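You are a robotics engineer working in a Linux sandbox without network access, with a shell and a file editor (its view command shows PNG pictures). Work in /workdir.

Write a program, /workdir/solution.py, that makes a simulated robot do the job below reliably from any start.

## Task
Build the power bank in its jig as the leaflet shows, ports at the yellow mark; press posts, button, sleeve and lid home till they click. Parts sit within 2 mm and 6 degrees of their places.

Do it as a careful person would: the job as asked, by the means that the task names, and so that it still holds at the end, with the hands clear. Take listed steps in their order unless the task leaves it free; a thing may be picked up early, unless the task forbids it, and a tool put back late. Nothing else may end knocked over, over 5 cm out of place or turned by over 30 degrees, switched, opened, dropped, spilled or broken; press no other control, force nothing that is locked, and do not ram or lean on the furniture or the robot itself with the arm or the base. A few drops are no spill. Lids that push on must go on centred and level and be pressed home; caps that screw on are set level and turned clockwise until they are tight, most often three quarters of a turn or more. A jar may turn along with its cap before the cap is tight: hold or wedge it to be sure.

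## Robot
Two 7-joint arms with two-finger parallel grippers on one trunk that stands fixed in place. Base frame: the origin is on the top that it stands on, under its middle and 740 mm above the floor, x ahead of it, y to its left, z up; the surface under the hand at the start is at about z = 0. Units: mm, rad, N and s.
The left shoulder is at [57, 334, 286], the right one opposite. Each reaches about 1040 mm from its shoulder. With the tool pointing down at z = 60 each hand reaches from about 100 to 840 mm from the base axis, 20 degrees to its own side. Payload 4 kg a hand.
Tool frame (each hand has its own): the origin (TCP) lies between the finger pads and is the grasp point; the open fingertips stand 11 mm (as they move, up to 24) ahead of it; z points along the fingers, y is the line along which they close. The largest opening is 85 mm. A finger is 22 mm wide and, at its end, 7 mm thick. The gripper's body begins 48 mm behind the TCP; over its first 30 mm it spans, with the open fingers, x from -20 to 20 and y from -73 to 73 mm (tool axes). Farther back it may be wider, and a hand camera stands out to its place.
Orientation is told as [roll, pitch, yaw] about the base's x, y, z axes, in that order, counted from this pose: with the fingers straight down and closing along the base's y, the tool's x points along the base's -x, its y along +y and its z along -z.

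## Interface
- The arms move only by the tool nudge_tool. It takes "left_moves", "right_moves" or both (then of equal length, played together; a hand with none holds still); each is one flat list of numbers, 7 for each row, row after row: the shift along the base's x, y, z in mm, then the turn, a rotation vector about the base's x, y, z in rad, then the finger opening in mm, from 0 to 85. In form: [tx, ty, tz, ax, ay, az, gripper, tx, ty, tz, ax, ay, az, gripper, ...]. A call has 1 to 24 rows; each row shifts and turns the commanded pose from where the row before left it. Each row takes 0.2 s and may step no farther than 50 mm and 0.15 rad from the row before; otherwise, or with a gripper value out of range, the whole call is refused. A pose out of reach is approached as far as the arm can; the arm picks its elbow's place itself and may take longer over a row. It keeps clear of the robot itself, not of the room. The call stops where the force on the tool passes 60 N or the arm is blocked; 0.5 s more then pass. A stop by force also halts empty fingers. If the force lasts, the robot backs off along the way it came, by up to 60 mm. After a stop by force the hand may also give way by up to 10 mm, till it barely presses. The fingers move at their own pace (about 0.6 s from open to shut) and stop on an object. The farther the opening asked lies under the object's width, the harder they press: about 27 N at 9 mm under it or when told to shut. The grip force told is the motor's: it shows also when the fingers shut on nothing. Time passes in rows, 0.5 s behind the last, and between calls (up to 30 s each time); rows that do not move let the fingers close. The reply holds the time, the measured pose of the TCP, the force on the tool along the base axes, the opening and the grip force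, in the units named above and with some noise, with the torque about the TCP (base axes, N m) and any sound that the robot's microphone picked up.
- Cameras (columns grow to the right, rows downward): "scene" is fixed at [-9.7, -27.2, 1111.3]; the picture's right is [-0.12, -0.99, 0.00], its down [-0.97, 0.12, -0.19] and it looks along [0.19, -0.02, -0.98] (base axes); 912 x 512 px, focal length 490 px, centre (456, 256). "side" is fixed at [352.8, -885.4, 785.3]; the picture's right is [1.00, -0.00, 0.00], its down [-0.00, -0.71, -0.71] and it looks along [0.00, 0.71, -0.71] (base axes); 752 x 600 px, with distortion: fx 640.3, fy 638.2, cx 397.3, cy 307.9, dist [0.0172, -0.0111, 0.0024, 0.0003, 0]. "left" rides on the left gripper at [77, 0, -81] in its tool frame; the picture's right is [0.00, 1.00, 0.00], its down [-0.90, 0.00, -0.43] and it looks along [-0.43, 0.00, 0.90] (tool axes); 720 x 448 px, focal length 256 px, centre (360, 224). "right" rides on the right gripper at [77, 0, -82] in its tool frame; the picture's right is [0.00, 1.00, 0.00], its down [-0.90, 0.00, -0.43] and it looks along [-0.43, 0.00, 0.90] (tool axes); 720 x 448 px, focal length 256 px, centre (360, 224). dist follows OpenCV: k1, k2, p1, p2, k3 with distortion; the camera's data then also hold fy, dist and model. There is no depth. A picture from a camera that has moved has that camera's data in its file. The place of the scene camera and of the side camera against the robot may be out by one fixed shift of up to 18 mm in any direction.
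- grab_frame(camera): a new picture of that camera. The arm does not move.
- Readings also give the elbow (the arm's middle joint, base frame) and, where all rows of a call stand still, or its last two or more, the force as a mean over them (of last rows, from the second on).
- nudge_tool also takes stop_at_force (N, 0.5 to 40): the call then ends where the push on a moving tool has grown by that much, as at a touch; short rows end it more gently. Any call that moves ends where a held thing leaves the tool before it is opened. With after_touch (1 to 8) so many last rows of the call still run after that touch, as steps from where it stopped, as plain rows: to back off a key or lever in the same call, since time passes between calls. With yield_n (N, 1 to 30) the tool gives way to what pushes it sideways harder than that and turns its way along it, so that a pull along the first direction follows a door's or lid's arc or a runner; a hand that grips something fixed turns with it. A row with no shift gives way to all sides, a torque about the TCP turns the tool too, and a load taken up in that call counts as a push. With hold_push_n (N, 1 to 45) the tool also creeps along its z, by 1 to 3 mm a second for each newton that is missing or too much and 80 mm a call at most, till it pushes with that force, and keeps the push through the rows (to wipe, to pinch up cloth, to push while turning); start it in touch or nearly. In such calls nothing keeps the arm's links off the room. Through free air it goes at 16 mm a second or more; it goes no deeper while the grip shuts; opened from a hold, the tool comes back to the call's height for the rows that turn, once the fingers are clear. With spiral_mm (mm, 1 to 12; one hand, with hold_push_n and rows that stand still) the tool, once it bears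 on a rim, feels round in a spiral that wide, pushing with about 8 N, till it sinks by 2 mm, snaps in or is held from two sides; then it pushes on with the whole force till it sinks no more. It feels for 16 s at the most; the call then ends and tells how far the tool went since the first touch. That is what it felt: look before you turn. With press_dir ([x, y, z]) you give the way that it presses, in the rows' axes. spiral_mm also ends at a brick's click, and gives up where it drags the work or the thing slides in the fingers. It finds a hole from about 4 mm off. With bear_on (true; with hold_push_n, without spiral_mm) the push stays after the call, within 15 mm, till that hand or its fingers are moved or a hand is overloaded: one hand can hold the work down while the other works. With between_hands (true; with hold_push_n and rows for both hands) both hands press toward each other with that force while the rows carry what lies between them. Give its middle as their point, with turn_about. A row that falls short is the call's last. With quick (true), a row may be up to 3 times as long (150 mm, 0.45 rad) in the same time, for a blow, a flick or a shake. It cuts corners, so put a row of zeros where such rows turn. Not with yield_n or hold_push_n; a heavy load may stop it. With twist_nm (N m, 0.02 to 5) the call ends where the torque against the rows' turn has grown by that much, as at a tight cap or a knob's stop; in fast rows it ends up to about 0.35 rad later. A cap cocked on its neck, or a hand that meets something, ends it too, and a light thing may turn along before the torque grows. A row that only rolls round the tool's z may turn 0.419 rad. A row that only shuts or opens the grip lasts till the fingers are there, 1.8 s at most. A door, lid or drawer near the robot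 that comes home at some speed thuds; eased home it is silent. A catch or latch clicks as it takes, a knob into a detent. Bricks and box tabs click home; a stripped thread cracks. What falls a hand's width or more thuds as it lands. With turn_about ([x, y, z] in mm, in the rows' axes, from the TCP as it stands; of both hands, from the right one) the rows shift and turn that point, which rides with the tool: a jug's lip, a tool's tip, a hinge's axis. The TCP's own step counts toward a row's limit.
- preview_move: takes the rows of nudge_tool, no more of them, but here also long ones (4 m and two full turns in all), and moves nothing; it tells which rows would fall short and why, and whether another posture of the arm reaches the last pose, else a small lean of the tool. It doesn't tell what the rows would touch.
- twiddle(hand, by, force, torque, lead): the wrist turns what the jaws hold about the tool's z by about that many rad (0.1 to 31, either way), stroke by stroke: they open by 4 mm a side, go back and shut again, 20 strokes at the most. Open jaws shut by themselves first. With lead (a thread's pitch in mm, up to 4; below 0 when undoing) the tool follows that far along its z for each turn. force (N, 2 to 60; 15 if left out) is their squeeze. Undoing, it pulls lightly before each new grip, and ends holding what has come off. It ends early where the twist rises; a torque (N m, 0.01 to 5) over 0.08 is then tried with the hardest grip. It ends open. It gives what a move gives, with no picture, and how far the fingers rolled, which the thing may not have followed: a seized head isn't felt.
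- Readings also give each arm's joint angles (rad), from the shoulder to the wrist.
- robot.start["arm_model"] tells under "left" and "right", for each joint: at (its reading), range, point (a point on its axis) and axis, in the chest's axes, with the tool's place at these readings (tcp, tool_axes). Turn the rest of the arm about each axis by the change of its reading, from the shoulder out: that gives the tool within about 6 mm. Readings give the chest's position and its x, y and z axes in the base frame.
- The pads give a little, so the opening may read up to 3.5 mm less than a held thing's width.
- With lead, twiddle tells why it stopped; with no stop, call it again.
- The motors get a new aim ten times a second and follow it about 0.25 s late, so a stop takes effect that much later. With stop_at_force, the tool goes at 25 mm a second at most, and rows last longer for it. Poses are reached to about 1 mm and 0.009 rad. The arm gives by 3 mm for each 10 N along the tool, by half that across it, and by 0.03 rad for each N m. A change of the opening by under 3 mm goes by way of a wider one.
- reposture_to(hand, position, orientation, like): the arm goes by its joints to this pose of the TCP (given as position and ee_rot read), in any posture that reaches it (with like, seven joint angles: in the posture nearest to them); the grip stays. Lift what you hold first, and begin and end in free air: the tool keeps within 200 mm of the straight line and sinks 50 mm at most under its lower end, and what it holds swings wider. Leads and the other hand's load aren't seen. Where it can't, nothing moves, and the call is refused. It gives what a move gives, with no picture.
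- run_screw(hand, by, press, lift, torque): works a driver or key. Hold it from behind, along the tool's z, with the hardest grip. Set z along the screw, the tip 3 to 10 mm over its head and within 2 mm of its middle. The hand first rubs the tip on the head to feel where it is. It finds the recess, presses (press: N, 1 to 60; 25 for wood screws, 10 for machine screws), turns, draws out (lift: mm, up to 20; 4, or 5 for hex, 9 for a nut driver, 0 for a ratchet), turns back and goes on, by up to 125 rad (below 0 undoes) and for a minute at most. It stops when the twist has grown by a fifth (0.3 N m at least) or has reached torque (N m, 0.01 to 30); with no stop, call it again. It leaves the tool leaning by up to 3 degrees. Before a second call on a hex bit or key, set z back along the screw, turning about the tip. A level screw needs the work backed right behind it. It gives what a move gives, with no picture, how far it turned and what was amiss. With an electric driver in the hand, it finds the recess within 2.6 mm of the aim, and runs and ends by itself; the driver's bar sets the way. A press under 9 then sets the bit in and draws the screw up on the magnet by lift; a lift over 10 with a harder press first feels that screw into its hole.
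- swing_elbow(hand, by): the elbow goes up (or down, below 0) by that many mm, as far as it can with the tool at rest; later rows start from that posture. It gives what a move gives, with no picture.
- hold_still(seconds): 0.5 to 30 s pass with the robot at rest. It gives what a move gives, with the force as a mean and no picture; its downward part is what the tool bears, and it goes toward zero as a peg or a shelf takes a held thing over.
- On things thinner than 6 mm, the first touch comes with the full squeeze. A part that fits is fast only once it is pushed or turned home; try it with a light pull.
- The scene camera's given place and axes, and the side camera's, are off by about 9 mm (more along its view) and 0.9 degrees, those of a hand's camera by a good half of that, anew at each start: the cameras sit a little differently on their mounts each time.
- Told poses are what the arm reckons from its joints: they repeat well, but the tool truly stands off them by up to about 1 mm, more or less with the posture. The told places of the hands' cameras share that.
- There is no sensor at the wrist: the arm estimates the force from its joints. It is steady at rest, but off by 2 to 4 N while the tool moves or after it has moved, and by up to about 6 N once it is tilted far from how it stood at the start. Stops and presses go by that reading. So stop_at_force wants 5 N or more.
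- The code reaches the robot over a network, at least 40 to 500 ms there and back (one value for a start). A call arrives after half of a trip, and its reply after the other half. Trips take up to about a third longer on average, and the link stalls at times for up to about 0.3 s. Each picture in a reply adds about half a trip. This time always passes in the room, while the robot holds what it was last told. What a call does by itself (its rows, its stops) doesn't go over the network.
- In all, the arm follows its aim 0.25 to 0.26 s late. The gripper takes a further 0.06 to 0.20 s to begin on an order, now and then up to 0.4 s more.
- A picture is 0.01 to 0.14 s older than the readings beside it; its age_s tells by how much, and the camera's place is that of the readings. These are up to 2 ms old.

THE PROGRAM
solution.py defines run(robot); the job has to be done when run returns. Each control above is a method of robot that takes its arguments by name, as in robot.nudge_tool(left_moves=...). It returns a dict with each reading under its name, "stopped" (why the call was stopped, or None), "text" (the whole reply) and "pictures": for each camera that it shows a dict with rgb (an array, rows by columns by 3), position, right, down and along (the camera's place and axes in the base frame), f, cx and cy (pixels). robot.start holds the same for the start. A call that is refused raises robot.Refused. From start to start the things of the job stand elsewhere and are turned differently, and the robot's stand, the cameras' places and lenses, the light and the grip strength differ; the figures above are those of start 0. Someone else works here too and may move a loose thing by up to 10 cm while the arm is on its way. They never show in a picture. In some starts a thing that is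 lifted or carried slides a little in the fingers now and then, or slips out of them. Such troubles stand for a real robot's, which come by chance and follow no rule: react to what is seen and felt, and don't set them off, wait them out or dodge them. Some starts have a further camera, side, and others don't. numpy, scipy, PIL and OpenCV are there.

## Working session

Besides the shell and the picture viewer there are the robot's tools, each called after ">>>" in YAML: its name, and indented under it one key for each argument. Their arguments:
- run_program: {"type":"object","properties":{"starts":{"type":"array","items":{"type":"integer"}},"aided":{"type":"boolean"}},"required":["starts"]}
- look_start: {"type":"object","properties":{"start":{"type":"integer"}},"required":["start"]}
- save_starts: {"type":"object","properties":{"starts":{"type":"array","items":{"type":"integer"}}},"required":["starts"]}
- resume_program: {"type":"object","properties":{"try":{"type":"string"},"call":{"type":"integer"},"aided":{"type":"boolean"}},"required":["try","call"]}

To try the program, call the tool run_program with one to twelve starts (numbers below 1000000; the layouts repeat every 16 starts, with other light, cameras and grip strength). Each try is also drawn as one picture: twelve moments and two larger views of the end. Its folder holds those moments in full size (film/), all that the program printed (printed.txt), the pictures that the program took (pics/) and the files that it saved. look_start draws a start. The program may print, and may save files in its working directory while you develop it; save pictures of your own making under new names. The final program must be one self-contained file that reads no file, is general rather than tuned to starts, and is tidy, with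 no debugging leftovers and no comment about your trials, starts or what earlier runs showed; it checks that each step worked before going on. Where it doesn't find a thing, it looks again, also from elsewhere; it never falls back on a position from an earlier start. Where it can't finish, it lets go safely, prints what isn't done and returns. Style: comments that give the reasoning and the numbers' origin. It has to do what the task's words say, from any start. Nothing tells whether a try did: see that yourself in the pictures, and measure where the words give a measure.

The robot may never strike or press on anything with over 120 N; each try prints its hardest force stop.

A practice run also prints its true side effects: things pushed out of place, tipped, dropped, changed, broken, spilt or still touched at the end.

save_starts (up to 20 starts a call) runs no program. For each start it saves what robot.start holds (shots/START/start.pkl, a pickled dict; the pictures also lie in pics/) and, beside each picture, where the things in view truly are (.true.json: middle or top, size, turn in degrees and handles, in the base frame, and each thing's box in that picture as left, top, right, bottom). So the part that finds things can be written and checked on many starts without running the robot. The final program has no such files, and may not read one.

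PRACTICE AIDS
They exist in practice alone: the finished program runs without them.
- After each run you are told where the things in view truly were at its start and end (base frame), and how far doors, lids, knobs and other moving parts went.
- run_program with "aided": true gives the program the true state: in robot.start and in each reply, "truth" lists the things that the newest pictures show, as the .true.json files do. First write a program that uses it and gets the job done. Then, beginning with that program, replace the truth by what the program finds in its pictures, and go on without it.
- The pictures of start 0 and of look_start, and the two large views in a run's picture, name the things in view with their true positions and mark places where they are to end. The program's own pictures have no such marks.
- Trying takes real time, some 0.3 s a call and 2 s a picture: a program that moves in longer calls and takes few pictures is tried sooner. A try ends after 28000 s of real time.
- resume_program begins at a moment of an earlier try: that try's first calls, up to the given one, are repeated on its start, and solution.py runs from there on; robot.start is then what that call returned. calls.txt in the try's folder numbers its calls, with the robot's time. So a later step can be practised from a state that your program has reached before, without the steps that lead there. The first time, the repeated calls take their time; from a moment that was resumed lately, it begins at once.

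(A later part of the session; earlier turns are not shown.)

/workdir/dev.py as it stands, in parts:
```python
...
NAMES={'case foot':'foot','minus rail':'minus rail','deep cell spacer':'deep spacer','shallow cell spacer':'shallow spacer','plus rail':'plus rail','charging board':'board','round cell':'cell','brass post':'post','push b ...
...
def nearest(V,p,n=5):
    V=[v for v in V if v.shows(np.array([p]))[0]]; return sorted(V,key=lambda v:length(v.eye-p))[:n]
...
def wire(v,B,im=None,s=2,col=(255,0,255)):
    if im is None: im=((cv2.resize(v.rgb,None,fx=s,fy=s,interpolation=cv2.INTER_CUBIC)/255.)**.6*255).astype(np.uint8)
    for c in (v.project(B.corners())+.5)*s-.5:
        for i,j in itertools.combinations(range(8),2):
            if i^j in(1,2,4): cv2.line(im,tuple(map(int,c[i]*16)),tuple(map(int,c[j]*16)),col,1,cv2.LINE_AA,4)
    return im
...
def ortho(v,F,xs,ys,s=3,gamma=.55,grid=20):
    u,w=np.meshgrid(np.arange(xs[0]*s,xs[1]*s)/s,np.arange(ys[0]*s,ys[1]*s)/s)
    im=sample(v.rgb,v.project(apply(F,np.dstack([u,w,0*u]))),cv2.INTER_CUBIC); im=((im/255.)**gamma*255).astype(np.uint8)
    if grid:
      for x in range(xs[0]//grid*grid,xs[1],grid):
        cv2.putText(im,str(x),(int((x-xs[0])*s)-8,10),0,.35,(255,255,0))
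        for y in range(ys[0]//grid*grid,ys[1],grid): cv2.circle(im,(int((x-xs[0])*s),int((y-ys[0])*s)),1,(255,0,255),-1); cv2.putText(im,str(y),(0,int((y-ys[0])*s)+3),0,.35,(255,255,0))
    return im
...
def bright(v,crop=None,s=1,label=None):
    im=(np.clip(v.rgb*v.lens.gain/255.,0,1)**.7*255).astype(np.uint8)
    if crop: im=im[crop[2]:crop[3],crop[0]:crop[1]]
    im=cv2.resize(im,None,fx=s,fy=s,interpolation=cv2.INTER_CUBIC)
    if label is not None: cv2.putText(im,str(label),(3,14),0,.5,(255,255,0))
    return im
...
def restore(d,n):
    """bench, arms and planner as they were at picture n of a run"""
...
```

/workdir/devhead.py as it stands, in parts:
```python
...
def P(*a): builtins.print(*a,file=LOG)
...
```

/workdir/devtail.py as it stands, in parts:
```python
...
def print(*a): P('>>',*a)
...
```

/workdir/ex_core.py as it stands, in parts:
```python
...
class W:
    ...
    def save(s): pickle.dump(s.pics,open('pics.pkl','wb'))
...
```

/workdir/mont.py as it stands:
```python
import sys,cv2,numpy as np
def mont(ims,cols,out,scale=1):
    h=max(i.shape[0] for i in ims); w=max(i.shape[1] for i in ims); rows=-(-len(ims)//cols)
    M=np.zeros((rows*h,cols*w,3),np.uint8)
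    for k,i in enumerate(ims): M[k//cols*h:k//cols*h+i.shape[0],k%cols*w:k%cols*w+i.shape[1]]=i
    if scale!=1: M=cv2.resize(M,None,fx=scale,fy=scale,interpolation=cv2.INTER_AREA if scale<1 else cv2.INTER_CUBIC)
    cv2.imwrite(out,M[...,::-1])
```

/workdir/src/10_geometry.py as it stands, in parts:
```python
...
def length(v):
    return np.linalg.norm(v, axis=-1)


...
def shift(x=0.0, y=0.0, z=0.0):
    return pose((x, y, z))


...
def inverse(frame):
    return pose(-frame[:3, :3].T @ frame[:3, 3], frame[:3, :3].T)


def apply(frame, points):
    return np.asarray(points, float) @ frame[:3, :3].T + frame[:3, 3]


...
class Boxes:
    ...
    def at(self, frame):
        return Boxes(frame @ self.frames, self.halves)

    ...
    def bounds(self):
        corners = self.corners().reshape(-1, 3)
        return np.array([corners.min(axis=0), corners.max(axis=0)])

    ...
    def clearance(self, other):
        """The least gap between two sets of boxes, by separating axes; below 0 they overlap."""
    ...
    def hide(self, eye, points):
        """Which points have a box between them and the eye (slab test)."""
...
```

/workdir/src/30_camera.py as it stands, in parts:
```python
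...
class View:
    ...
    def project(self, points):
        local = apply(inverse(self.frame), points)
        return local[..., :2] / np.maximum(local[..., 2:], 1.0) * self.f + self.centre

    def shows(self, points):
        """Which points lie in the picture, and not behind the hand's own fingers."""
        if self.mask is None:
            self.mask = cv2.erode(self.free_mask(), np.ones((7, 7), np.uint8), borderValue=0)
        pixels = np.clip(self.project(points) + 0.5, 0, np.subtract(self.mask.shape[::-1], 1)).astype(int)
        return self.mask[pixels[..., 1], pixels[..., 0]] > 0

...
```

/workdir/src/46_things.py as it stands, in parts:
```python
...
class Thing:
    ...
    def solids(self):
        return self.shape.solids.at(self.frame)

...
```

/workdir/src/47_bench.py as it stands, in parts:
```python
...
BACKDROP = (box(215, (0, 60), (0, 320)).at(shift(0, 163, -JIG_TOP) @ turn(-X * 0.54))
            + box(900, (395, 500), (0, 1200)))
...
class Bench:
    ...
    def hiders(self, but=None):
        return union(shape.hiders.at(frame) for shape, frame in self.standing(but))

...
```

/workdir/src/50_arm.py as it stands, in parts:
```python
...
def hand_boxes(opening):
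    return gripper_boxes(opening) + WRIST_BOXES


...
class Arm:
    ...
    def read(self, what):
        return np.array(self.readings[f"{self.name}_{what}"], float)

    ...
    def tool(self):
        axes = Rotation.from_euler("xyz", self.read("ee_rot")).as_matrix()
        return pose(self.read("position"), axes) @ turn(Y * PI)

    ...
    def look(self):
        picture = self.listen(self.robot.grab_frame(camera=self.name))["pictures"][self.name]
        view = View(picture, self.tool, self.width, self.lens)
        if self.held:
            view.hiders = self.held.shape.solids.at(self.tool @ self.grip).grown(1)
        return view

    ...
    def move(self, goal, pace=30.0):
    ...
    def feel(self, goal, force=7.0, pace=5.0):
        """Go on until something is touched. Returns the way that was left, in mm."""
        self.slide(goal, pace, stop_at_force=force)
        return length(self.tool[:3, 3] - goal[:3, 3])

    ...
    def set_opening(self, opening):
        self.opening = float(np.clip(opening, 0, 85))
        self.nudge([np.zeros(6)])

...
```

```bash
cd /workdir && cat devhead.py devtail.py drops.py dev.py ed.py lg.sh mk.sh; ls runs | tail -30
```

```text
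import pickle,time
np.set_printoptions(precision=2,suppress=True,linewidth=170)
LOG=open('log.txt','w',buffering=1); PICS=open('pics.seq','wb')
import builtins
def P(*a): builtins.print(*a,file=LOG)
class Spy:
    def __init__(s,r): s.r=r; s.last=dict(r.start); s.n=0; s.truth=r.start.get('truth'); s.tag=''; s.calls=0
    def __getattr__(s,k):
        f=getattr(s.r,k)
        if k in('start','Refused'): return f
        def g(**a):
            s.calls+=1; r=f(**a)
            if k=='grab_frame':
                c=a['camera']; p=dict(r['pictures'][c]); s.truth=r.get('truth'); p['rgb']=cv2.imencode('.png',p['rgb'],[cv2.IMWRITE_PNG_COMPRESSION,1])[1]
                p.update(tag=s.tag,cam=c,truth=s.truth,read={k:v for k,v in s.last.items() if k not in('pictures','truth','arm_model')}); pickle.dump(p,PICS); PICS.flush(); s.n+=1
            elif 'clock' in r:
                s.last.update(r)
                if r.get('stopped') and 'as much as was asked' not in r['stopped']: P('   !stop',k,r['stopped'])
                if r.get('heard'): P('   !heard',r['heard'])
            return r
        return g

import builtins,traceback
def print(*a): P('>>',*a)
_NAMES={'case foot':'foot','minus rail':'minus rail','deep cell spacer':'deep spacer','shallow cell spacer':'shallow spacer','plus rail':'plus rail','charging board':'board','round cell':'cell','brass post':'post','push button':'button','case sleeve':'sleeve','case lid':'lid'}
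def d6(a,b):
    s=step_between(a,b); return '[%.1f %.1f %.1f|%d %d %d]'%(*s[:3],*(s[3:]*1000))
def wrap(cls,name,before=None,after=None):
    f=getattr(cls,name)
    def g(s,*a,**k):
        c=before(s,*a,**k) if before else None; r=f(s,*a,**k)
        if after: after(s,c,r,*a,**k)
        return r
    setattr(cls,name,g)
STATE=open('state.seq','wb')
def dump(s,what):
    b=s.bench; pickle.dump(dict(what=what,n=SPY.n,calls=SPY.calls,todo=len(s.todo),jig=b.jig.frame,racks=[r.frame for r in b.racks],stack=b.stack,loose=[(t.kind,t.frame,t.share) for t in b.loose],arms={a.name:dict(error=a.lens.error,gain=a.lens.gain,grip=a.grip,held=a.held and a.held.kind,opening=a.opening) for a in s.arms}),STATE); STATE.flush()
def tr(kind,p):
    c=sorted([t for t in SPY.truth or [] if _NAMES.get(t['name'])==kind],key=lambda t:length(p-t['centre'])); return c[0] if c else None
def tnear(kind,p):
    c=tr(kind,p); return 'truth %d %d z%d-%d y%d t%d'%(*c['centre'][:2],*np.array(c['foot_top_z'])-22,c['yaw'],c['tilt']) if c else ''
_fit,_ev=fit,evidence; LAST={}; EV=[]
def fit(*a,**k):
    r=_fit(*a,**k); LAST['q']=r[1]; LAST['n']=LAST.get('n',0)+1; return r
def evidence(*a,**k):
    EV.append(_ev(*a,**k)); return EV[-1]
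def _step(s,st): SPY.tag=st.kind; P('== %s %d  t=%d call=%d pic=%d'%(st.kind,st.x,s.readings['clock'],SPY.calls,SPY.n)); dump(s,'step')
wrap(Builder,'do_step',_step)
wrap(Worker,'survey',None,lambda s,c,r:P('survey',len(s.bench.loose),'of',len(s.todo),s.bench.jig.frame[:3,3],'pics',SPY.n,[(t.kind,t.middle.astype(int).tolist(),round(float(t.share),2)) for t in s.bench.loose if t.share<.46]))
wrap(Planner,'pick',None,lambda s,c,r,*a:P(' pick',r.arm.name,r.thing.middle.astype(int),'c%.1f g%.1f o%d q%.2f'%(r.cost,r.grasp.cost,r.opening-r.grasp.width,r.thing.share)))
wrap(Worker,'aim_at',lambda s,a,t,*x:t.frame,lambda s,c,r,a,t,*x:P('  aim #%d'%(SPY.n-1),d6(c,t.frame),'q%.2f'%t.share,tnear(t.kind,t.middle)))
wrap(Thing,'choose_side',lambda s,*a:EV.clear(),lambda s,c,r,v,*a:len(EV)>1 and (r or SPY.tag) and P('  side',s.kind,np.array(EV).astype(int),'up %.1f'%s.up[2],'TURNED' if r else ''))
def _grip(s,c,r,a,**k):
    t=tr(a.held.kind,a.held.middle); st=step_between(c[0],a.grip); big=length(st[:3])>2.5 or length(st[3:])>.035
    P('  GRIP' if big else '  grip','#%d'%(SPY.n-1),d6(c[0],a.grip),'q%.2f w%.1f'%(a.held.share,a.width),'searched' if LAST['n']-c[1]>5 else '',(a.tool[:3,:3].T@(a.held.middle-t['centre'])).round(1) if t else ''); dump(s,'grip')
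wrap(Worker,'measure_grip',lambda s,a,**k:(a.grip,LAST['n']),_grip)
wrap(Worker,'hand_over',lambda s,a,m:P(' handover',m.giver_tool[:3,3].astype(int),m.giver_tool[:3,2],'call',SPY.calls))
wrap(Worker,'set_down',lambda s,a:P(' SET DOWN call',SPY.calls))
wrap(Planner,'sidestep',None,lambda s,c,r,a:r.any() and P('  sidestep',r))
wrap(Bench,'add',None,lambda s,c,r,t,v:SPY.tag and P('  found',t.kind,t.middle.astype(int),t.up,'q%.2f'%t.share,tnear(t.kind,t.middle)))
wrap(Bench,'find_parts',lambda *a:time.process_time(),lambda s,c,r,*a:(r or SPY.tag) and P('  search %ds, effort %d, missing'%(time.process_time()-c,a[-1]),dict(r)))
wrap(Arm,'sweep',lambda s,g:P('  sweep',s.name,g[:3,3].astype(int)))
wrap(Builder,'measure_stack',None,lambda s,c,r,*a:(P('  stack',d6(s.bench.jig.frame,s.bench.stack),'q%.2f'%LAST['q']),dump(s,'stack')))
wrap(Builder,'lower',None,lambda s,c,r,a,h,*x,**k:(s.readings['stopped'] or s.height(a)>h+2.5) and P('  %s at %.1f (aim %.1f)'%('touch' if h<s.todo[0].seat else 'MISS',s.height(a),h),tnear(a.held.kind,a.held.middle)))
wrap(Builder,'press',lambda s,st:P('  PRESS call',SPY.calls))
wrap(Bench,'on_stack',None,lambda s,c,r,*a:P('  on stack',r and (r.middle,r.share)))
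wrap(Builder,'recover',lambda s,*a,**k:P('  recover call',SPY.calls,'pic',SPY.n,[(x.tool[:3,3].astype(int).tolist(),x.width) for x in s.arms if x.held]))
MAXREC=14
class Stop(BaseException): pass
def _rec(s,*a,**k):
    s.nrec=getattr(s,'nrec',0)+1
    if s.nrec>MAXREC: raise Stop()
wrap(Builder,'recover',_rec)
def main(B): B.build()
def run(robot):
    global SPY
    SPY=Spy(robot); t0=time.time()
    try: main(Builder(SPY))
    except (Exception,Stop): P(traceback.format_exc())
    P('end t=%d real=%d cpu=%d'%(SPY.last['clock'],time.time()-t0,time.process_time()))
MAXREC=40; DROP={}
def _plan(s,st):
    if 'rng' not in DROP: DROP['rng']=np.random.default_rng(int(abs(sum(SPY.r.start['left_position'])*1000+SPY.r.start['pictures']['left']['f']*977)))
    r=DROP['rng']; DROP['at']=int(r.choice([0,1,2,2,3,3,4])) if r.random()<(.3 if st.kind=='cell' else .6) else -1; DROP['n']=None; DROP['m']=0
wrap(Builder,'do_step',_plan)
def _thr(s,*a): DROP['n']=0
wrap(Builder,'thread',_thr)
def _drop(s,a,*x,**k):
    if DROP.get('n') is None: return
    if DROP['n']==DROP['at']:
        DROP['at']=-1; P('  DROP at',DROP['n'],'call',SPY.calls); a.set_opening(a.width+8); a.set_opening(0)
    DROP['n']+=1
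wrap(Worker,'measure_grip',_drop); wrap(Builder,'seat',_drop)
def _cap(s,*a):
    DROP['m']+=1
    if DROP['m']>4: raise Stop()
wrap(Builder,'recover',_cap)
import glob,pickle,time,os,sys
from mont import mont
for f in sorted(glob.glob('/workdir/src/*.py')): exec(compile(open(f).read(),f,'exec'))
np.set_printoptions(precision=2,suppress=True,linewidth=170)
DS={int(d.split('start')[1])%16:d for d in glob.glob('/workdir/runs/00[67]_start*')}
def mkviews(P,lens):
    V=[]
    for p in P:
        h=p['cam']
        if h not in lens: continue
        r=p['read']; v=View(p,pose(r[h+'_position'],Rotation.from_euler('xyz',r[h+'_ee_rot']).as_matrix()@np.diag([-1.,1,-1])),r[h+'_grip_width'],lens[h]); v.h=h; v.truth=p.get('truth'); V.append(v)
    return V
def load(k):
    lens={'left':Lens(),'right':Lens()}; V=mkviews(pickle.load(open(DS[k]+'/pics.pkl','rb')),lens); f=f'/tmp/lens{k}.pkl'
    if not os.path.exists(f):
        for h in lens: calibrate_by_features([v for v in V if v.h==h])
        pickle.dump({h:lens[h].error for h in lens},open(f,'wb'))
    for h,e in pickle.load(open(f,'rb')).items(): lens[h].error=e
    for h in lens: balance_colours([v for v in V if v.h==h])
    T={(t['name'],round(t['centre'][0]/8) if t['name'] in('round cell','brass post') else 0,round(t['centre'][1]/8) if t['name'] in('round cell','brass post') else 0):t for v in V for t in v.truth}
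    m=[t for t in T.values() if t['name']=='minus rail'][0]['centre']
    return V,list(T.values()),shift(m[0]+33,m[1]-222)@turn(-Z*PI/2)
NAMES={'case foot':'foot','minus rail':'minus rail','deep cell spacer':'deep spacer','shallow cell spacer':'shallow spacer','plus rail':'plus rail','charging board':'board','round cell':'cell','brass post':'post','push button':'button','case sleeve':'sleeve','case lid':'lid'}
def tpose(t): return pose(t['centre'])@turn(Z*np.radians(t['yaw']))@shift(z=-t['size'][2]/2)
def overlay(v,shapes,around=None,size=(640,400),zoom=None,hiders=None,gamma=.7,spacing=3,rotate=True):
    P=v.project(np.concatenate([s.solids.corners().reshape(-1,3) for s in shapes]) if around is None else np.reshape(around,(-1,3)))
    c=P.mean(0); A=np.eye(2)
    if rotate and len(P)>2:
        d=np.linalg.svd(P-c,full_matrices=False)[2][0]; A=np.array([d,[-d[1],d[0]]])
    Q=(P-c)@A.T; c=c+(Q.max(0)+Q.min(0))/2@A
    z=zoom or min(np.array(size)/(np.ptp(Q,axis=0)+14)); M=np.c_[A*z,np.array(size)/2-A@c*z]
    im=cv2.warpAffine(v.rgb,M,size,flags=cv2.INTER_CUBIC); im=((im/255.)**gamma*255).astype(np.uint8)
    for s in shapes:
        if not len(s.marks): continue
        for q in Edges(v,s,hiders or Boxes(),spacing).pixel@M[:,:2].T+M[:,2]: cv2.circle(im,(int(q[0]*16),int(q[1]*16)),12,(255,0,255),-1,cv2.LINE_AA,4)
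    return im
def nearest(V,p,n=5):
    V=[v for v in V if v.shows(np.array([p]))[0]]; return sorted(V,key=lambda v:length(v.eye-p))[:n]
def close0():
    lens={'left':Lens(),'right':Lens()}; V=mkviews(pickle.load(open('/workdir/runs/005_start0/pics.pkl','rb'))+pickle.load(open('/workdir/runs/003_start0/pics.pkl','rb')),lens); f='/tmp/lensc0.pkl'
    if not os.path.exists(f):
        for h in lens: calibrate_by_features([v for v in V if v.h==h])
        pickle.dump({h:lens[h].error for h in lens},open(f,'wb'))
    for h,e in pickle.load(open(f,'rb')).items(): lens[h].error=e
    return V
def seq(d):
    f=open(glob.glob('/workdir/runs/'+d+'/pics.seq')[0],'rb'); P=[]
    while 1:
        try: p=pickle.load(f)
        except Exception: return P
        p['rgb']=cv2.imdecode(p['rgb'],1); P.append(p)
def toolof(r,h): return pose(r[h+'_position'],Rotation.from_euler('xyz',r[h+'_ee_rot']).as_matrix()@np.diag([-1.,1,-1]))
def wire(v,B,im=None,s=2,col=(255,0,255)):
    if im is None: im=((cv2.resize(v.rgb,None,fx=s,fy=s,interpolation=cv2.INTER_CUBIC)/255.)**.6*255).astype(np.uint8)
    for c in (v.project(B.corners())+.5)*s-.5:
        for i,j in itertools.combinations(range(8),2):
            if i^j in(1,2,4): cv2.line(im,tuple(map(int,c[i]*16)),tuple(map(int,c[j]*16)),col,1,cv2.LINE_AA,4)
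    return im
def mkarms():
    s=pickle.load(open('/workdir/shots/0/start.pkl','rb')); return [Arm(None,s,h) for h in('left','right')]
def ortho(v,F,xs,ys,s=3,gamma=.55,grid=20):
    u,w=np.meshgrid(np.arange(xs[0]*s,xs[1]*s)/s,np.arange(ys[0]*s,ys[1]*s)/s)
    im=sample(v.rgb,v.project(apply(F,np.dstack([u,w,0*u]))),cv2.INTER_CUBIC); im=((im/255.)**gamma*255).astype(np.uint8)
    if grid:
      for x in range(xs[0]//grid*grid,xs[1],grid):
        cv2.putText(im,str(x),(int((x-xs[0])*s)-8,10),0,.35,(255,255,0))
        for y in range(ys[0]//grid*grid,ys[1],grid): cv2.circle(im,(int((x-xs[0])*s),int((y-ys[0])*s)),1,(255,0,255),-1); cv2.putText(im,str(y),(0,int((y-ys[0])*s)+3),0,.35,(255,255,0))
    return im
def fitdims(make,p,sets,iters=5,name='',prior=3.):
    """sets: list of [frame,views,hiders]"""
    from scipy.spatial import cKDTree
    keys=list(p); x=np.array([p[k] for k in keys],float)+.00137; x0=x.copy()
    for it in range(iters):
        S=make(**dict(zip(keys,x))); D=[make(**dict(zip(keys,x+1e-4*e))) for e in np.eye(len(x))]
        N=np.eye(len(x))/prior**2; g=-(x-x0)/prior**2; qs=[]
        for st in sets:
            f,vs,hid=st
            if it==0: f,q=fit(S,f,vs,(1.5,1.5,1.5,.03,.03,.02),hid)
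            E=[e for v in vs if len(e:=Edges(v,S.at(f),hid,1.5))>5]; rows=[]
            if not E: continue
            for n,e in enumerate(E):
                r=e.rates(f); dm=[]
                for d in D:
                    pts=d.at(f).outline(e.view.eye)[0]; dd=(pts[cKDTree(pts).query(e.point)[1]]-e.point)/1e-4; dd[length(dd)>5]=0; dm.append((r[:,:3]*(dd@f[:3,:3])).sum(1))
                nv=np.zeros((len(e),3*len(E))); nv[:,3*n:3*n+3]=r[:,:3]; rows.append(np.c_[np.array(dm).T,r,nv])
            A=np.concatenate(rows); sc,wh=map(np.concatenate,zip(*(e.scan(3) for e in E))); w,o=nearest_edges(sc,wh,np.zeros(len(A)),1.5 if it<2 else .8); qs.append(w.mean())
            k=len(x); H=A.T@(A*w[:,None]); b=A.T@(w*o); H[k:,k:]+=np.diag([.1]*3+[100]*3+[1/.15**2]*(3*len(E))); Hi=np.linalg.inv(H[k:,k:])
            N+=H[:k,:k]-H[:k,k:]@Hi@H[k:,:k]; g+=b[:k]-H[:k,k:]@Hi@b[k:]; st[0]=f; st.append((Hi,H[k:,:k],b[k:]))
        dx=np.linalg.solve(N,g); x+=dx
        for st in sets:
            if len(st)>3: Hi,C,b=st.pop(); st[0]=moved(st[0],(Hi@(b-C@dx))[:6])@st[0]
    print(name,' '.join('%s=%.2f(%.2f)'%t for t in zip(keys,x,np.sqrt(np.diag(np.linalg.inv(N))))),np.round(qs,2)); return make(**dict(zip(keys,x)))
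def support_pic(v,S,size=(400,200),hiders=None,gamma=.7,dots=True):
    P=v.project(S.solids.corners().reshape(-1,3)); c=P.mean(0)
    d=np.linalg.svd(P-c,full_matrices=False)[2][0]; A=np.array([d,[-d[1],d[0]]])
    Q=(P-c)@A.T; c=c+(Q.max(0)+Q.min(0))/2@A
    z=min(np.array(size)/(np.ptp(Q,axis=0)+14)); M=np.c_[A*z,np.array(size)/2-A@c*z]
    im=cv2.warpAffine(v.rgb,M,size,flags=cv2.INTER_CUBIC); im=(np.clip(im*v.lens.gain/255.,0,1)**gamma*255).astype(np.uint8)
    e=Edges(v,S,hiders or Boxes(),2.5)
    if dots and len(e):
        w=nearest_edges(*e.scan(3),np.zeros(len(e)),1.)[0]
        for q,x in zip(e.pixel@M[:,:2].T+M[:,2],w): cv2.circle(im,(int(q[0]*16),int(q[1]*16)),16,(0,255,255) if x>.6 else (255,255,0) if x>.3 else (255,0,255),-1,cv2.LINE_AA,4)
    return im
def things(k): return [Thing(*x) for x in pickle.load(open(f'/tmp/things{k}.pkl','rb'))]
def mosaic(V,z=8,low=(20,-640),high=(730,560),s=1.):
    u,w=np.meshgrid(np.arange(high[1],low[1],-1/s),np.arange(high[0],low[0],-1/s)); P=np.dstack([w,u,0*u+z]); A=0; W=0
    for v in V:
        d=P-v.eye; wt=(v.shows(P)*(np.abs(d[...,2])/length(d))**16*(300/v.eye[2])**2)[...,None]; A=A+sample(v.rgb,v.project(P))*v.lens.gain*wt; W=W+wt
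    return (np.clip(A/(W+1e-9)/255,0,1)**.7*255).astype(np.uint8)
def bench(k):
    B=Bench(); B.jig=Thing('jig',pickle.load(open(f'/tmp/jig{k}.pkl','rb'))); B.racks=[Thing('rack',B.jig.frame@p) for p in RACK_PLACES]; B.loose=things(k); B.stack=B.jig.frame; B.clutter=Boxes(*pickle.load(open(f'/tmp/clutter{k}.pkl','rb')))
    return B
def states(d):
    f=open('/workdir/runs/'+d+'/state.seq','rb'); S=[]
    while 1:
        try: S.append(pickle.load(f))
        except Exception: return S
def runviews(d):
    S=states(d); lens={h:Lens() for h in('left','right')}
    for h in lens: lens[h].error=S[0]['arms'][h]['error']; lens[h].gain=S[0]['arms'][h]['gain']
    P=seq(d); V=mkviews(P,lens)
    for v,p in zip(V,P): v.read=p['read']; v.tag=p['tag']
    return V,S
def bright(v,crop=None,s=1,label=None):
    im=(np.clip(v.rgb*v.lens.gain/255.,0,1)**.7*255).astype(np.uint8)
    if crop: im=im[crop[2]:crop[3],crop[0]:crop[1]]
    im=cv2.resize(im,None,fx=s,fy=s,interpolation=cv2.INTER_CUBIC)
    if label is not None: cv2.putText(im,str(label),(3,14),0,.5,(255,255,0))
    return im
def survey_set(d):
    if d.isdigit():
        V,T,J=load(int(d)); return V,bench(int(d))
    V,S=runviews(d); V=V[:26]; s=S[0]; B=Bench(); B.jig=Thing('jig',s['jig']); B.stack=B.jig.frame; B.racks=[Thing('rack',r) for r in s['racks']]; B.loose=[Thing(k,f) for k,f,q in s['loose']]
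    return V,B
def restore(d,n):
    """bench, arms and planner as they were at picture n of a run"""
    V,S=runviews(d); s=[s for s in S if s['n']<=n+1][-1]; B=Bench(); B.jig=Thing('jig',s['jig']); B.stack=s['stack']; B.racks=[Thing('rack',r) for r in s['racks']]; B.loose=[Thing(k,f) for k,f,q in s['loose']]
    for st in STEPS[:len(STEPS)-s['todo']]: B.built+=SHAPES[st.kind].at(shift(st.x,0,st.seat))
    R=dict(V[n].read); A=[Arm(None,R,h) for h in('left','right')]
    for a in A:
        x=s['arms'][a.name]; a.grip=x['grip']; a.held=x['held'] and Thing(x['held'],a.tool@a.grip)
    return V,B,A,Planner(B,A),STEPS[len(STEPS)-s['todo']]
def sub(f,*pairs):
    import glob
    f=glob.glob('/workdir/src/'+f+'_*')[0] if f.isdigit() else f
    s=open(f).read()
    for a,b in zip(pairs[::2],pairs[1::2]):
        assert a in s,(f,a); s=s.replace(a,b)
    open(f,'w').write(s)
# brief log: only steps with something unusual
for d in /workdir/runs/$1_start${2:-*}; do echo "#### $(basename $d)"; awk '/^==/{h=$0;p="";next} /^ pick/{p=$0;next} /aim #|  grip #|  stack|touch at|heard snap|  side/ && !/TURNED/{next} {if(h){print h;h=""} if(p){print p;p=""} print}' $d/log.txt | cut -c1-210; done
cd /workdir; cat src/*.py devhead.py devtail.py $1 > solution.py; python -m py_compile solution.py
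014_start11
014_start13
014_start4
015_start11
015_start13
016_start11
016_start13
016_start4
017_start11
017_start33
017_start34
017_start35
017_start37
017_start38
017_start39
017_start40
018_start49
018_start50
018_start51
018_start54
018_start55
018_start57
018_start63
019_start49
020_start52
020_start58
020_start59
020_start60
020_start61
020_start62
```

```bash
cd /workdir && for s in 52 58 59 61 62; do echo "#### $s"; grep -v "^Traceback\|^  File\|^    \|^Stop" runs/020_start$s/log.txt | tac | awk '{print} /^==/{exit}' | tac | grep -v "  grip #\|  stack" | cut -c1-170 | head -40; done
```

```text
#### 52
== post 73  t=259 call=131 pic=44
 pick right [ 465 -352   52] c2.0 g0.0 o14 q0.69
  aim #44 [-0.4 0.2 -0.3|0 0 0] q0.76 truth 465 -352 z-14-75 y-90 t0
  aim #45 [0.1 -0.1 0.2|0 0 0] q0.74 truth 465 -352 z-14-75 y-90 t0
  DROP at 2 call 152
   !heard thud
>> post: the post has slipped out of the fingers
  recover call 155 pic 50 [([379, -72, 218], 0.0)]
  on stack None
  found post [540 -18   4] [ 0. -1.  0.] q0.72 truth 539 -18 z-24--12 y0 t90
  search 1s, effort 1, missing {}
>> post: no hand can get at the post
  recover call 167 pic 55 []
>> post: no hand can get at the post
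  recover call 167 pic 55 []
>> post: no hand can get at the post
  recover call 167 pic 55 []
>> post: no hand can get at the post
<run_path>.Stop

end t=306 real=388 cpu=64
#### 58
== sleeve 0  t=1585 call=823 pic=218
 pick right [ 439 -321   51] c2.1 g0.0 o13 q0.81
  aim #218 [-0.3 0.0 -0.0|0 0 0] q0.72 truth 439 -322 z-14-74 y-90 t0
  aim #219 [0.7 1.1 0.5|10 -4 0] q0.74 truth 439 -322 z-14-74 y-90 t0
  GRIP #220 [-0.4 0.5 25.8|0 6 1] q0.80 w29.9 searched [ 0.1  0.6 -0.1]
  DROP at 0 call 840
   !heard thud
>> sleeve: the sleeve has slipped out of the fingers
  recover call 843 pic 222 [([294, -99, 243], 0.0)]
  on stack None
  found sleeve [239 -99  22] [0. 1. 0.] q0.71 truth 239 -100 z-14-16 y-90 t90
  search 3s, effort 1, missing {}
>> sleeve: no hand can get at the sleeve
  recover call 855 pic 227 []
>> sleeve: no hand can get at the sleeve
  recover call 855 pic 227 []
>> sleeve: no hand can get at the sleeve
  recover call 855 pic 227 []
>> sleeve: no hand can get at the sleeve
<run_path>.Stop

end t=1650 real=1610 cpu=161
#### 59
== shallow spacer 0  t=691 call=443 pic=117
 pick right [ 84 113   6] c6.5 g2.5 o14 q0.68
  aim #117 [-0.2 0.2 1.6|7 33 0] q0.92 truth 84 113 z-22--10 y-95 t0
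  aim #118 [-0.1 0.2 -1.0|9 -3 -1] q0.81 truth 84 113 z-22--10 y-95 t0
  side shallow spacer [-610  467] up 1.0 
  DROP at 1 call 461
>> shallow spacer: the shallow spacer has slipped out of the fingers
  recover call 464 pic 122 [([315, 76, 161], 0.0)]
  on stack None
  side shallow spacer [-2135  2069] up 1.0 
  found shallow spacer [315  53  27] [ 0. -0.  1.] q0.78 truth 315 53 z0-12 y-89 t0
  search 1s, effort 1, missing {}
>> shallow spacer: no hand can get at the shallow spacer
  recover call 478 pic 127 []
>> shallow spacer: no hand can get at the shallow spacer
  recover call 478 pic 127 []
>> shallow spacer: no hand can get at the shallow spacer
  recover call 478 pic 127 []
>> shallow spacer: no hand can get at the shallow spacer
<run_path>.Stop

end t=756 real=810 cpu=100
#### 61
== post 73  t=315 call=164 pic=56
 pick right [ 465 -351   52] c2.0 g0.0 o14 q0.62
  aim #56 [-0.6 0.3 -0.6|0 0 0] q0.64 truth 465 -352 z-14-75 y-90 t0
  aim #57 [0.1 -0.2 0.4|0 0 0] q0.67 truth 465 -352 z-14-75 y-90 t0
  DROP at 2 call 185
   !heard thud
>> post: the post has slipped out of the fingers
  recover call 188 pic 62 [([379, -72, 218], 0.0)]
  on stack None
  found post [576 -88  68] [-0.33 -0.12  0.94] q0.45 truth 382 -68 z3-93 y-75 t7
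  search 25s, effort 1, missing {}
>> post: no hand can get at the post
  recover call 200 pic 67 []
>> post: no hand can get at the post
  recover call 200 pic 67 []
>> post: no hand can get at the post
  recover call 200 pic 67 []
>> post: no hand can get at the post
<run_path>.Stop

end t=366 real=496 cpu=93
#### 62
== cell 55  t=930 call=544 pic=147
 pick right [266 154  17] c4.8 g1.1 o14 q0.74
  aim #147 [0.5 -0.5 -0.2|1 0 0] q0.74 truth 266 157 z-15-6 y-1 t90
  aim #148 [0.1 -0.2 -0.7|-3 0 -4] q0.72 truth 266 157 z-15-6 y-1 t90
  side cell [43  0] up -0.0 TURNED
 pick right [266 156  16] c8.5 g2.1 o14 q0.71
  aim #149 [0.1 0.7 0.4|17 0 -3] q0.74 truth 266 157 z-15-6 y-1 t90
  aim #150 [-0.0 -0.4 0.3|-19 0 0] q0.70 truth 266 157 z-15-6 y-1 t90
  side cell [ 0 42] up -0.0 
>> cell: the fingers met something on their way to the cell
  recover call 562 pic 151 []
  on stack None
  side cell [0 0] up 0.0 
  found cell [266 157  17] [-0.   -1.    0.01] q0.74 truth 266 157 z-15-6 y-1 t90
  search 2s, effort 1, missing {}
 pick right [266 157  17] c7.4 g2.1 o14 q0.74
  aim #156 [0.4 0.2 0.4|6 0 -6] q0.71 truth 266 157 z-15-6 y-1 t90
  aim #157 [-0.2 -0.6 -0.8|-19 0 1] q0.68 truth 266 157 z-15-6 y-1 t90
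  side cell [ 0 43] up -0.0 
>> cell: the fingers met something on their way to the cell
  recover call 587 pic 158 []
  on stack None
  side cell [0 0] up 0.0 
  found cell [266 157  17] [-0. -1.  0.] q0.74 truth 266 157 z-15-6 y-1 t90
  search 2s, effort 1, missing {}
 pick right [266 157  17] c7.4 g2.1 o14 q0.74
  aim #163 [0.5 -0.1 -0.2|0 0 0] q0.71 truth 266 157 z-15-6 y-1 t90
  aim #164 [-0.1 -0.3 -0.3|-9 0 0] q0.68 truth 266 157 z-15-6 y-1 t90
  side cell [ 0 43] up -0.0 
>> cell: the fingers met something on their way to the cell
  recover call 612 pic 165 []
  on stack None
  side cell [0 0] up 0.0 
  found cell [266 157  17] [-0. -1.  0.] q0.75 truth 266 157 z-15-6 y-1 t90
  search 2s, effort 1, missing {}
 pick right [266 157  17] c7.5 g2.1 o14 q0.75
  aim #170 [0.4 0.2 -0.0|9 0 -2] q0.70 truth 266 157 z-15-6 y-1 t90
  aim #171 [-0.2 -0.5 -0.5|-24 0 2] q0.69 truth 266 157 z-15-6 y-1 t90
  side cell [ 0 47] up -0.0 
>> cell: the fingers met something on their way to the cell
```

```bash
cd /workdir && sed -n 556,566p runs/020_start62/calls.txt | cut -c1-400; cat > t17.py <<'E'
from dev import *
V,B,A,PL,st=restore('020_start62',150)
v=V[150]; print(v.tool, v.opening)
from PIL import Image
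Image.fromarray(np.vstack([np.hstack([bright(V[149]),bright(V[150])]),np.hstack([bright(V[151]),bright(V[152])])])).save('/tmp/a.png')
E
python t17.py
```

```text
556 964.7 s grab_frame
557 966.0 s nudge_tool
558 967.7 s nudge_tool
559 967.9 s grab_frame
560 969.0 s nudge_tool
561 971.3 s nudge_tool
562 972.2 s nudge_tool
563 973.8 s nudge_tool
564 975.3 s nudge_tool
565 979.0 s reposture_to
566 982.5 s reposture_to
[[  0.03   1.    -0.01 266.3 ]
 [  0.97  -0.03  -0.24 137.8 ]
 [ -0.24  -0.    -0.97  66.1 ]
 [  0.     0.     0.     1.  ]] 31.9
```

View /tmp/a.png

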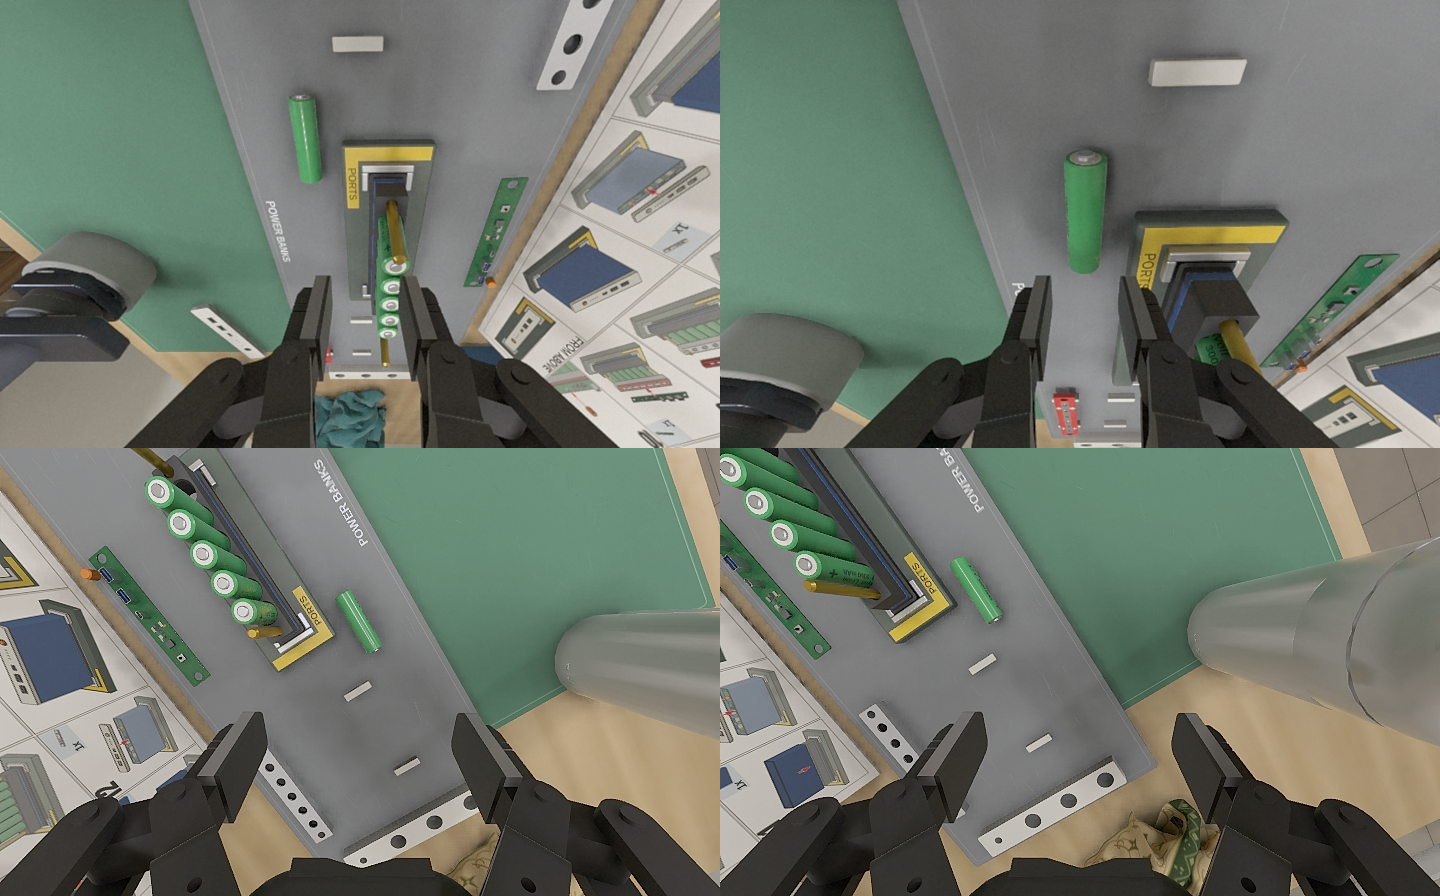

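```bash
cd /workdir && cat > t17.py <<'E'
from dev import *
V,B,A,PL,st=restore('020_start62',150)
v=V[150]
S=B.built.solids.at(B.stack)
H=hand_boxes(32)
for dz in (0,-10,-20,-25,-31.5):
    T=shift(z=dz)@v.tool
    print(dz,[round(float(H[i].at(T).clearance(S)),1) for i in range(len(H.halves))])
    print('  post top in tool',apply(inverse(T)@B.stack,(-73,0,91)), 'cell top',apply(inverse(T)@B.stack,(-55,0,79)))
E
python t17.py; ls runs/020_start62; grep -n "" runs/020_start62/printed.txt | head
```

```text
0 [27.0, 23.3, 12.7, 25.1, 8.4, 66.5, 73.5, 67.5, 70.6, 86.4, 26.6, 25.6, 55.8, 44.4, 97.6, 112.6]
  post top in tool [-23.43  65.2  -42.9 ] cell top [-38.07  65.66 -26.98]
-10 [27.0, 20.5, 12.7, 25.1, 8.2, 66.5, 73.5, 67.5, 68.6, 86.4, 26.7, 18.1, 55.8, 44.3, 87.9, 102.8]
  post top in tool [-25.8   65.18 -52.62] cell top [-40.43  65.65 -36.69]
-20 [27.0, 20.5, 9.5, 21.8, 8.3, 66.5, 73.5, 67.5, 66.7, 83.5, 26.7, 18.1, 55.8, 39.4, 78.2, 93.1]
  post top in tool [-28.17  65.16 -62.33] cell top [-42.8   65.63 -46.41]
-25 [26.9, 20.4, 7.3, 21.8, 8.3, 66.4, 73.4, 67.4, 65.7, 83.5, 26.7, 15.4, 55.8, 39.4, 73.3, 88.3]
  post top in tool [-29.35  65.15 -67.19] cell top [-43.99  65.62 -51.26]
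-31.5 [26.9, 20.4, 7.3, 21.8, 8.3, 66.4, 73.4, 67.4, 64.5, 83.6, 26.7, 13.4, 52.9, 39.4, 67.0, 82.0]
  post top in tool [-30.89  65.13 -73.51] cell top [-45.52  65.6  -57.58]
calls.txt
film
film.png
log.txt
pics
pics.seq
printed.txt
solution.py
state.seq
```

```bash
cd /workdir && for d in runs/01[0-8]_* runs/00[89]_*; do [ -f $d/log.txt ] && echo "$(basename $d) steps=$(grep -c '^==' $d/log.txt) GRIP=$(grep -c 'GRIP' $d/log.txt) thud=$(grep -c thud $d/log.txt) slips: $(grep -B30 'slipped out\|left the tool\|leaves the' $d/log.txt | grep -c 'slipped out\|left the tool')"; done | awk '{printf "%s; ", $0} END{print ""}'; grep -h '!stop' runs/01[1-8]_*/log.txt | cut -c1-110 | sort | uniq -c | sort -rn | head
```

```text
010_start14 steps=0 GRIP=0 thud=0 slips: 0; 011_start14 steps=0 GRIP=0 thud=0 slips: 0; 011_start3 steps=0 GRIP=0 thud=0 slips: 0; 012_start14 steps=0 GRIP=0 thud=0 slips: 0; 012_start3 steps=0 GRIP=0 thud=0 slips: 0; 013_start3 steps=0 GRIP=0 thud=0 slips: 0; 013_start9 steps=0 GRIP=0 thud=0 slips: 0; 014_start11 steps=0 GRIP=0 thud=0 slips: 0; 014_start13 steps=0 GRIP=0 thud=0 slips: 0; 014_start4 steps=0 GRIP=0 thud=0 slips: 0; 015_start11 steps=7 GRIP=0 thud=0 slips: 0; 015_start13 steps=4 GRIP=0 thud=0 slips: 0; 016_start11 steps=17 GRIP=0 thud=0 slips: 2; 016_start13 steps=20 GRIP=0 thud=0 slips: 3; 016_start4 steps=17 GRIP=0 thud=0 slips: 0; 017_start11 steps=17 GRIP=6 thud=0 slips: 3; 017_start33 steps=11 GRIP=2 thud=1 slips: 10; 017_start34 steps=17 GRIP=5 thud=0 slips: 0; 017_start35 steps=2 GRIP=3 thud=0 slips: 2; 017_start37 steps=17 GRIP=4 thud=0 slips: 0; 017_start38 steps=9 GRIP=5 thud=1 slips: 3; 017_start39 steps=3 GRIP=2 thud=0 slips: 0; 017_start40 steps=17 GRIP=7 thud=1 slips: 2; 018_start49 steps=17 GRIP=0 thud=0 slips: 0; 018_start50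 steps=17 GRIP=2 thud=0 slips: 0; 018_start51 steps=17 GRIP=1 thud=0 slips: 0; 018_start54 steps=11 GRIP=2 thud=0 slips: 2; 018_start55 steps=17 GRIP=0 thud=0 slips: 0; 018_start57 steps=1 GRIP=0 thud=0 slips: 0; 018_start63 steps=17 GRIP=0 thud=0 slips: 2; 008_start10 steps=0 GRIP=0 thud=0 slips: 0; 008_start14 steps=0 GRIP=0 thud=0 slips: 0; 009_start14 steps=0 GRIP=0 thud=0 slips: 0; 
      4    !stop reposture_to stopped (left hand): the held thing left the tool; the commanded pose is now the measure
      2    !stop reposture_to stopped (right hand): the held thing left the tool; the commanded pose is now the measur
      2    !stop nudge_tool stopped in row 3 (right hand): the held thing left the tool; the commanded pose is now the
      2    !stop nudge_tool stopped in row 3 (left hand): the held thing left the tool; the commanded pose is now the 
      1    !stop nudge_tool stopped in row 5 (right hand): the held thing left the tool; the commanded pose is now the
      1    !stop nudge_tool stopped in row 5 (left hand): the held thing left the tool; the commanded pose is now the 
      1    !stop nudge_tool stopped in row 3 (left hand): the force on the tool passed its limit at 60 N (the readings
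      1    !stop nudge_tool stopped in row 23 (left hand): the held thing left the tool; the commanded pose is now the
      1    !stop nudge_tool stopped in row 2 (right hand): the held thing left the tool; the commanded pose is now the
      1    !stop nudge_tool stopped in row 2 (left hand): the held thing left the tool; the commanded pose is now the 
```

```bash
cd /workdir && cat > t17.py <<'E'
from dev import *
V,B,A,PL,st=restore('020_start62',150)
v=V[150]
S=B.jig.solids
H=hand_boxes(32)
for dz in (-25,-28,-31.5):
    T=shift(z=dz)@v.tool
    print(dz,[round(float(H[i].at(T).clearance(S)),1) for i in range(5)], H[0].at(T).bounds()[:,2])
V,B,A,PL,st=restore('020_start52',54)
from PIL import Image
p=np.array([539,-18,4.])
ims=[]
for v in nearest(V[50:55],p,4):
    c=v.project(p).astype(int); im=wire(v,BACKDROP[0].at(B.jig.frame),s=3); im=np.pad(im,((200,200),(250,250),(0,0))); ims.append(im[c[1]*3:c[1]*3+400,c[0]*3:c[0]*3+500])
Image.fromarray(np.vstack([np.hstack(ims[:2]),np.hstack(ims[2:])])).save('/tmp/a.png')
E
python t17.py
```

```text
-25 [3.4, 8.9, 31.4, 34.0, 41.2] [15.97 60.05]
-28 [3.4, 5.9, 28.5, 31.1, 38.3] [12.97 57.05]
-31.5 [3.4, 2.4, 25.1, 27.8, 34.9] [ 9.47 53.55]
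```

View /tmp/a.png

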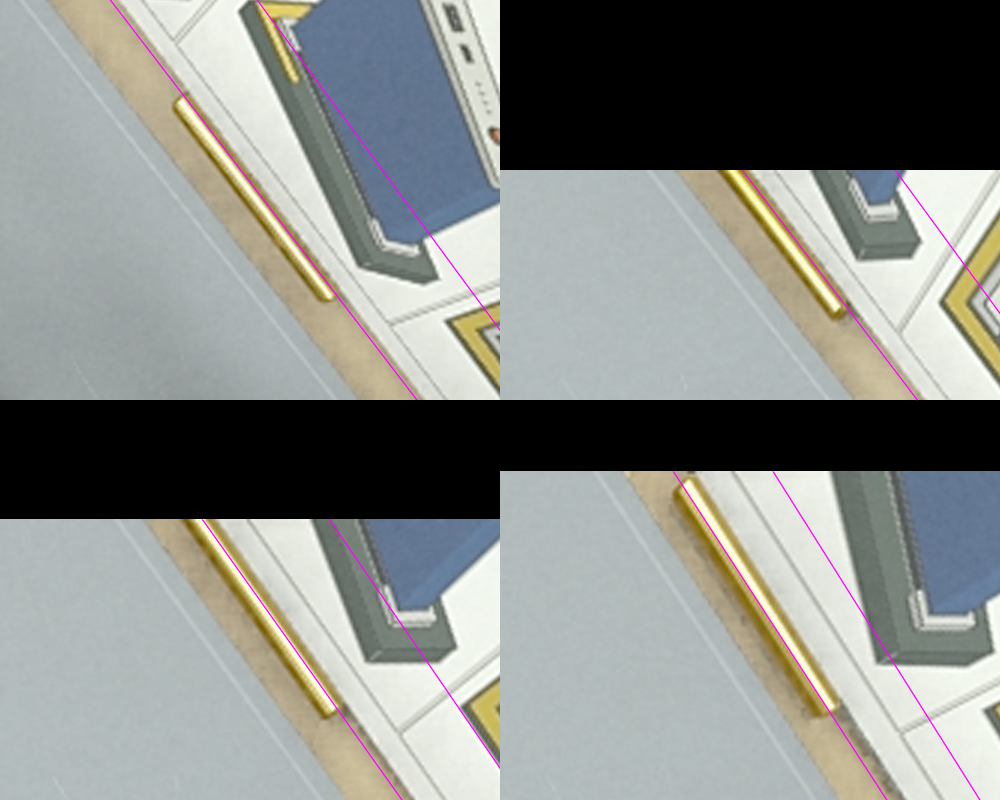

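```bash
cd /workdir && cat > t17.py <<'E'
from dev import *
from PIL import Image
rows=[]
for d in ('020_start52','020_start58','020_start61','018_start51'):
    V,B,A,PL,st=restore(d,40)
    J=B.jig.frame
    T={t['name']:t for v in V[:30] for t in v.truth or []}
    print(d,[(n,apply(inverse(J),t['centre']).round(1),t.get('size'),t.get('tilt')) for n,t in T.items() if n not in NAMES])
    ims=[]
    for x in (-205,0,205):
        p=apply(J,(x,160,-22)); v=min([v for v in V if v.shows(p[None])[0] and not B.hiders().hide(v.eye,p[None])[0]],key=lambda v:length(v.eye-p)+1.5*abs(apply(inverse(J),v.eye)[1]-150))
        ims.append(ortho(v,J@shift(z=-22),(x-40,x+40),(130,190),s=5,grid=10,gamma=.9))
    rows.append(np.hstack(ims))
Image.fromarray(np.vstack(rows[:3])).save('/tmp/a.png')
E
python t17.py
```

```text
020_start52 []
020_start58 []
020_start61 []
018_start51 []
```

View /tmp/a.png

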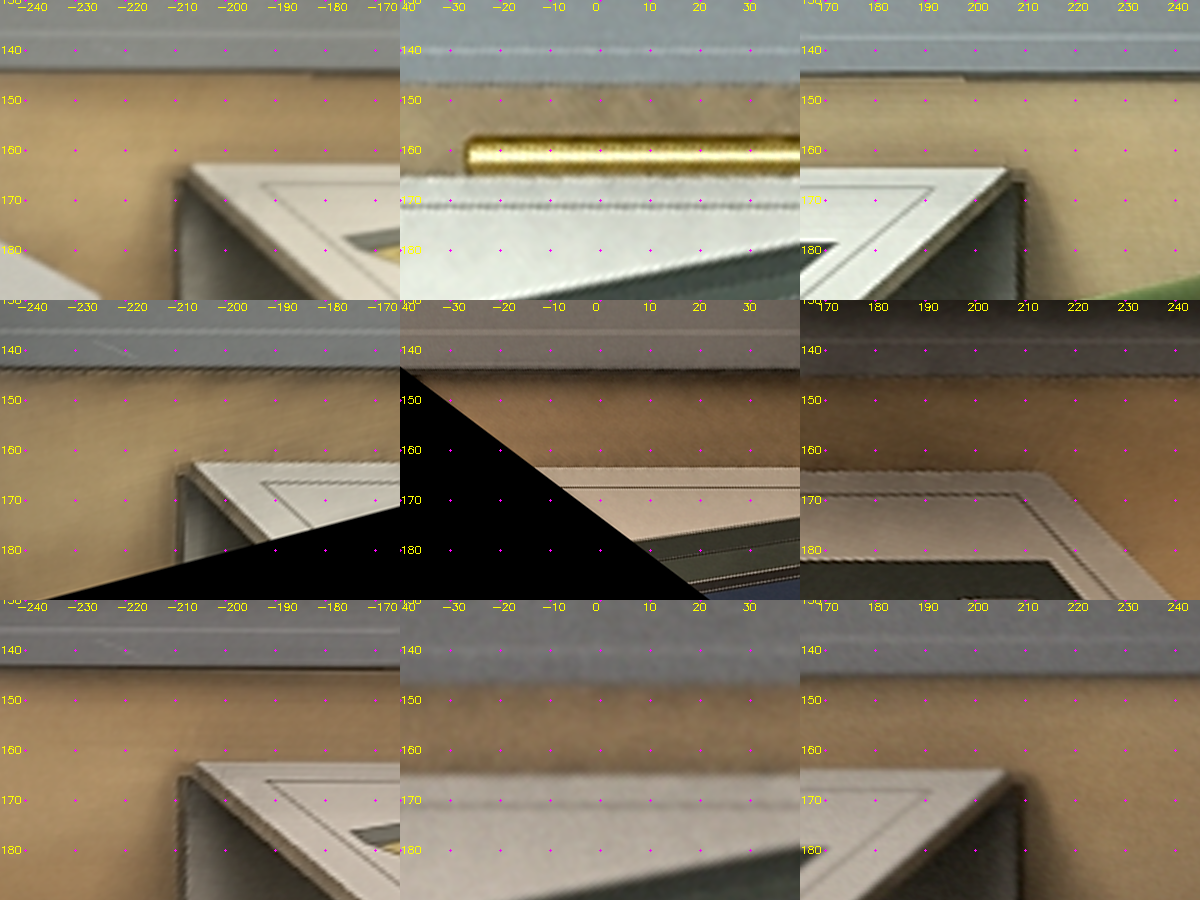

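```bash
cd /workdir && cat > x1.py <<'E'
def main(B):
    a=B.arms[1]; a.opening=32.; home=a.tool
    def rep(t): P(t,a.tool[:3,3],a.read('wrist_force'),a.read('ft_torque'),a.width,B.readings['stopped'] and 1)
    for o,dx,dy in ((32,0,0),(24,0,0),(32,-3,0),(32,0,4),(32,0,8),(32,0,14)):
        a.set_opening(o); a.move(shift(dx,dy,5)@home); a.move(shift(dx,dy)@home); rep(('free',o,dx,dy))
        a.feel(shift(dx,dy,-31)@home,pace=2); rep('  stop'); a.look(); a.move(shift(dx,dy)@home)
E
sh mk.sh x1.py
```

```text
(no output)
```

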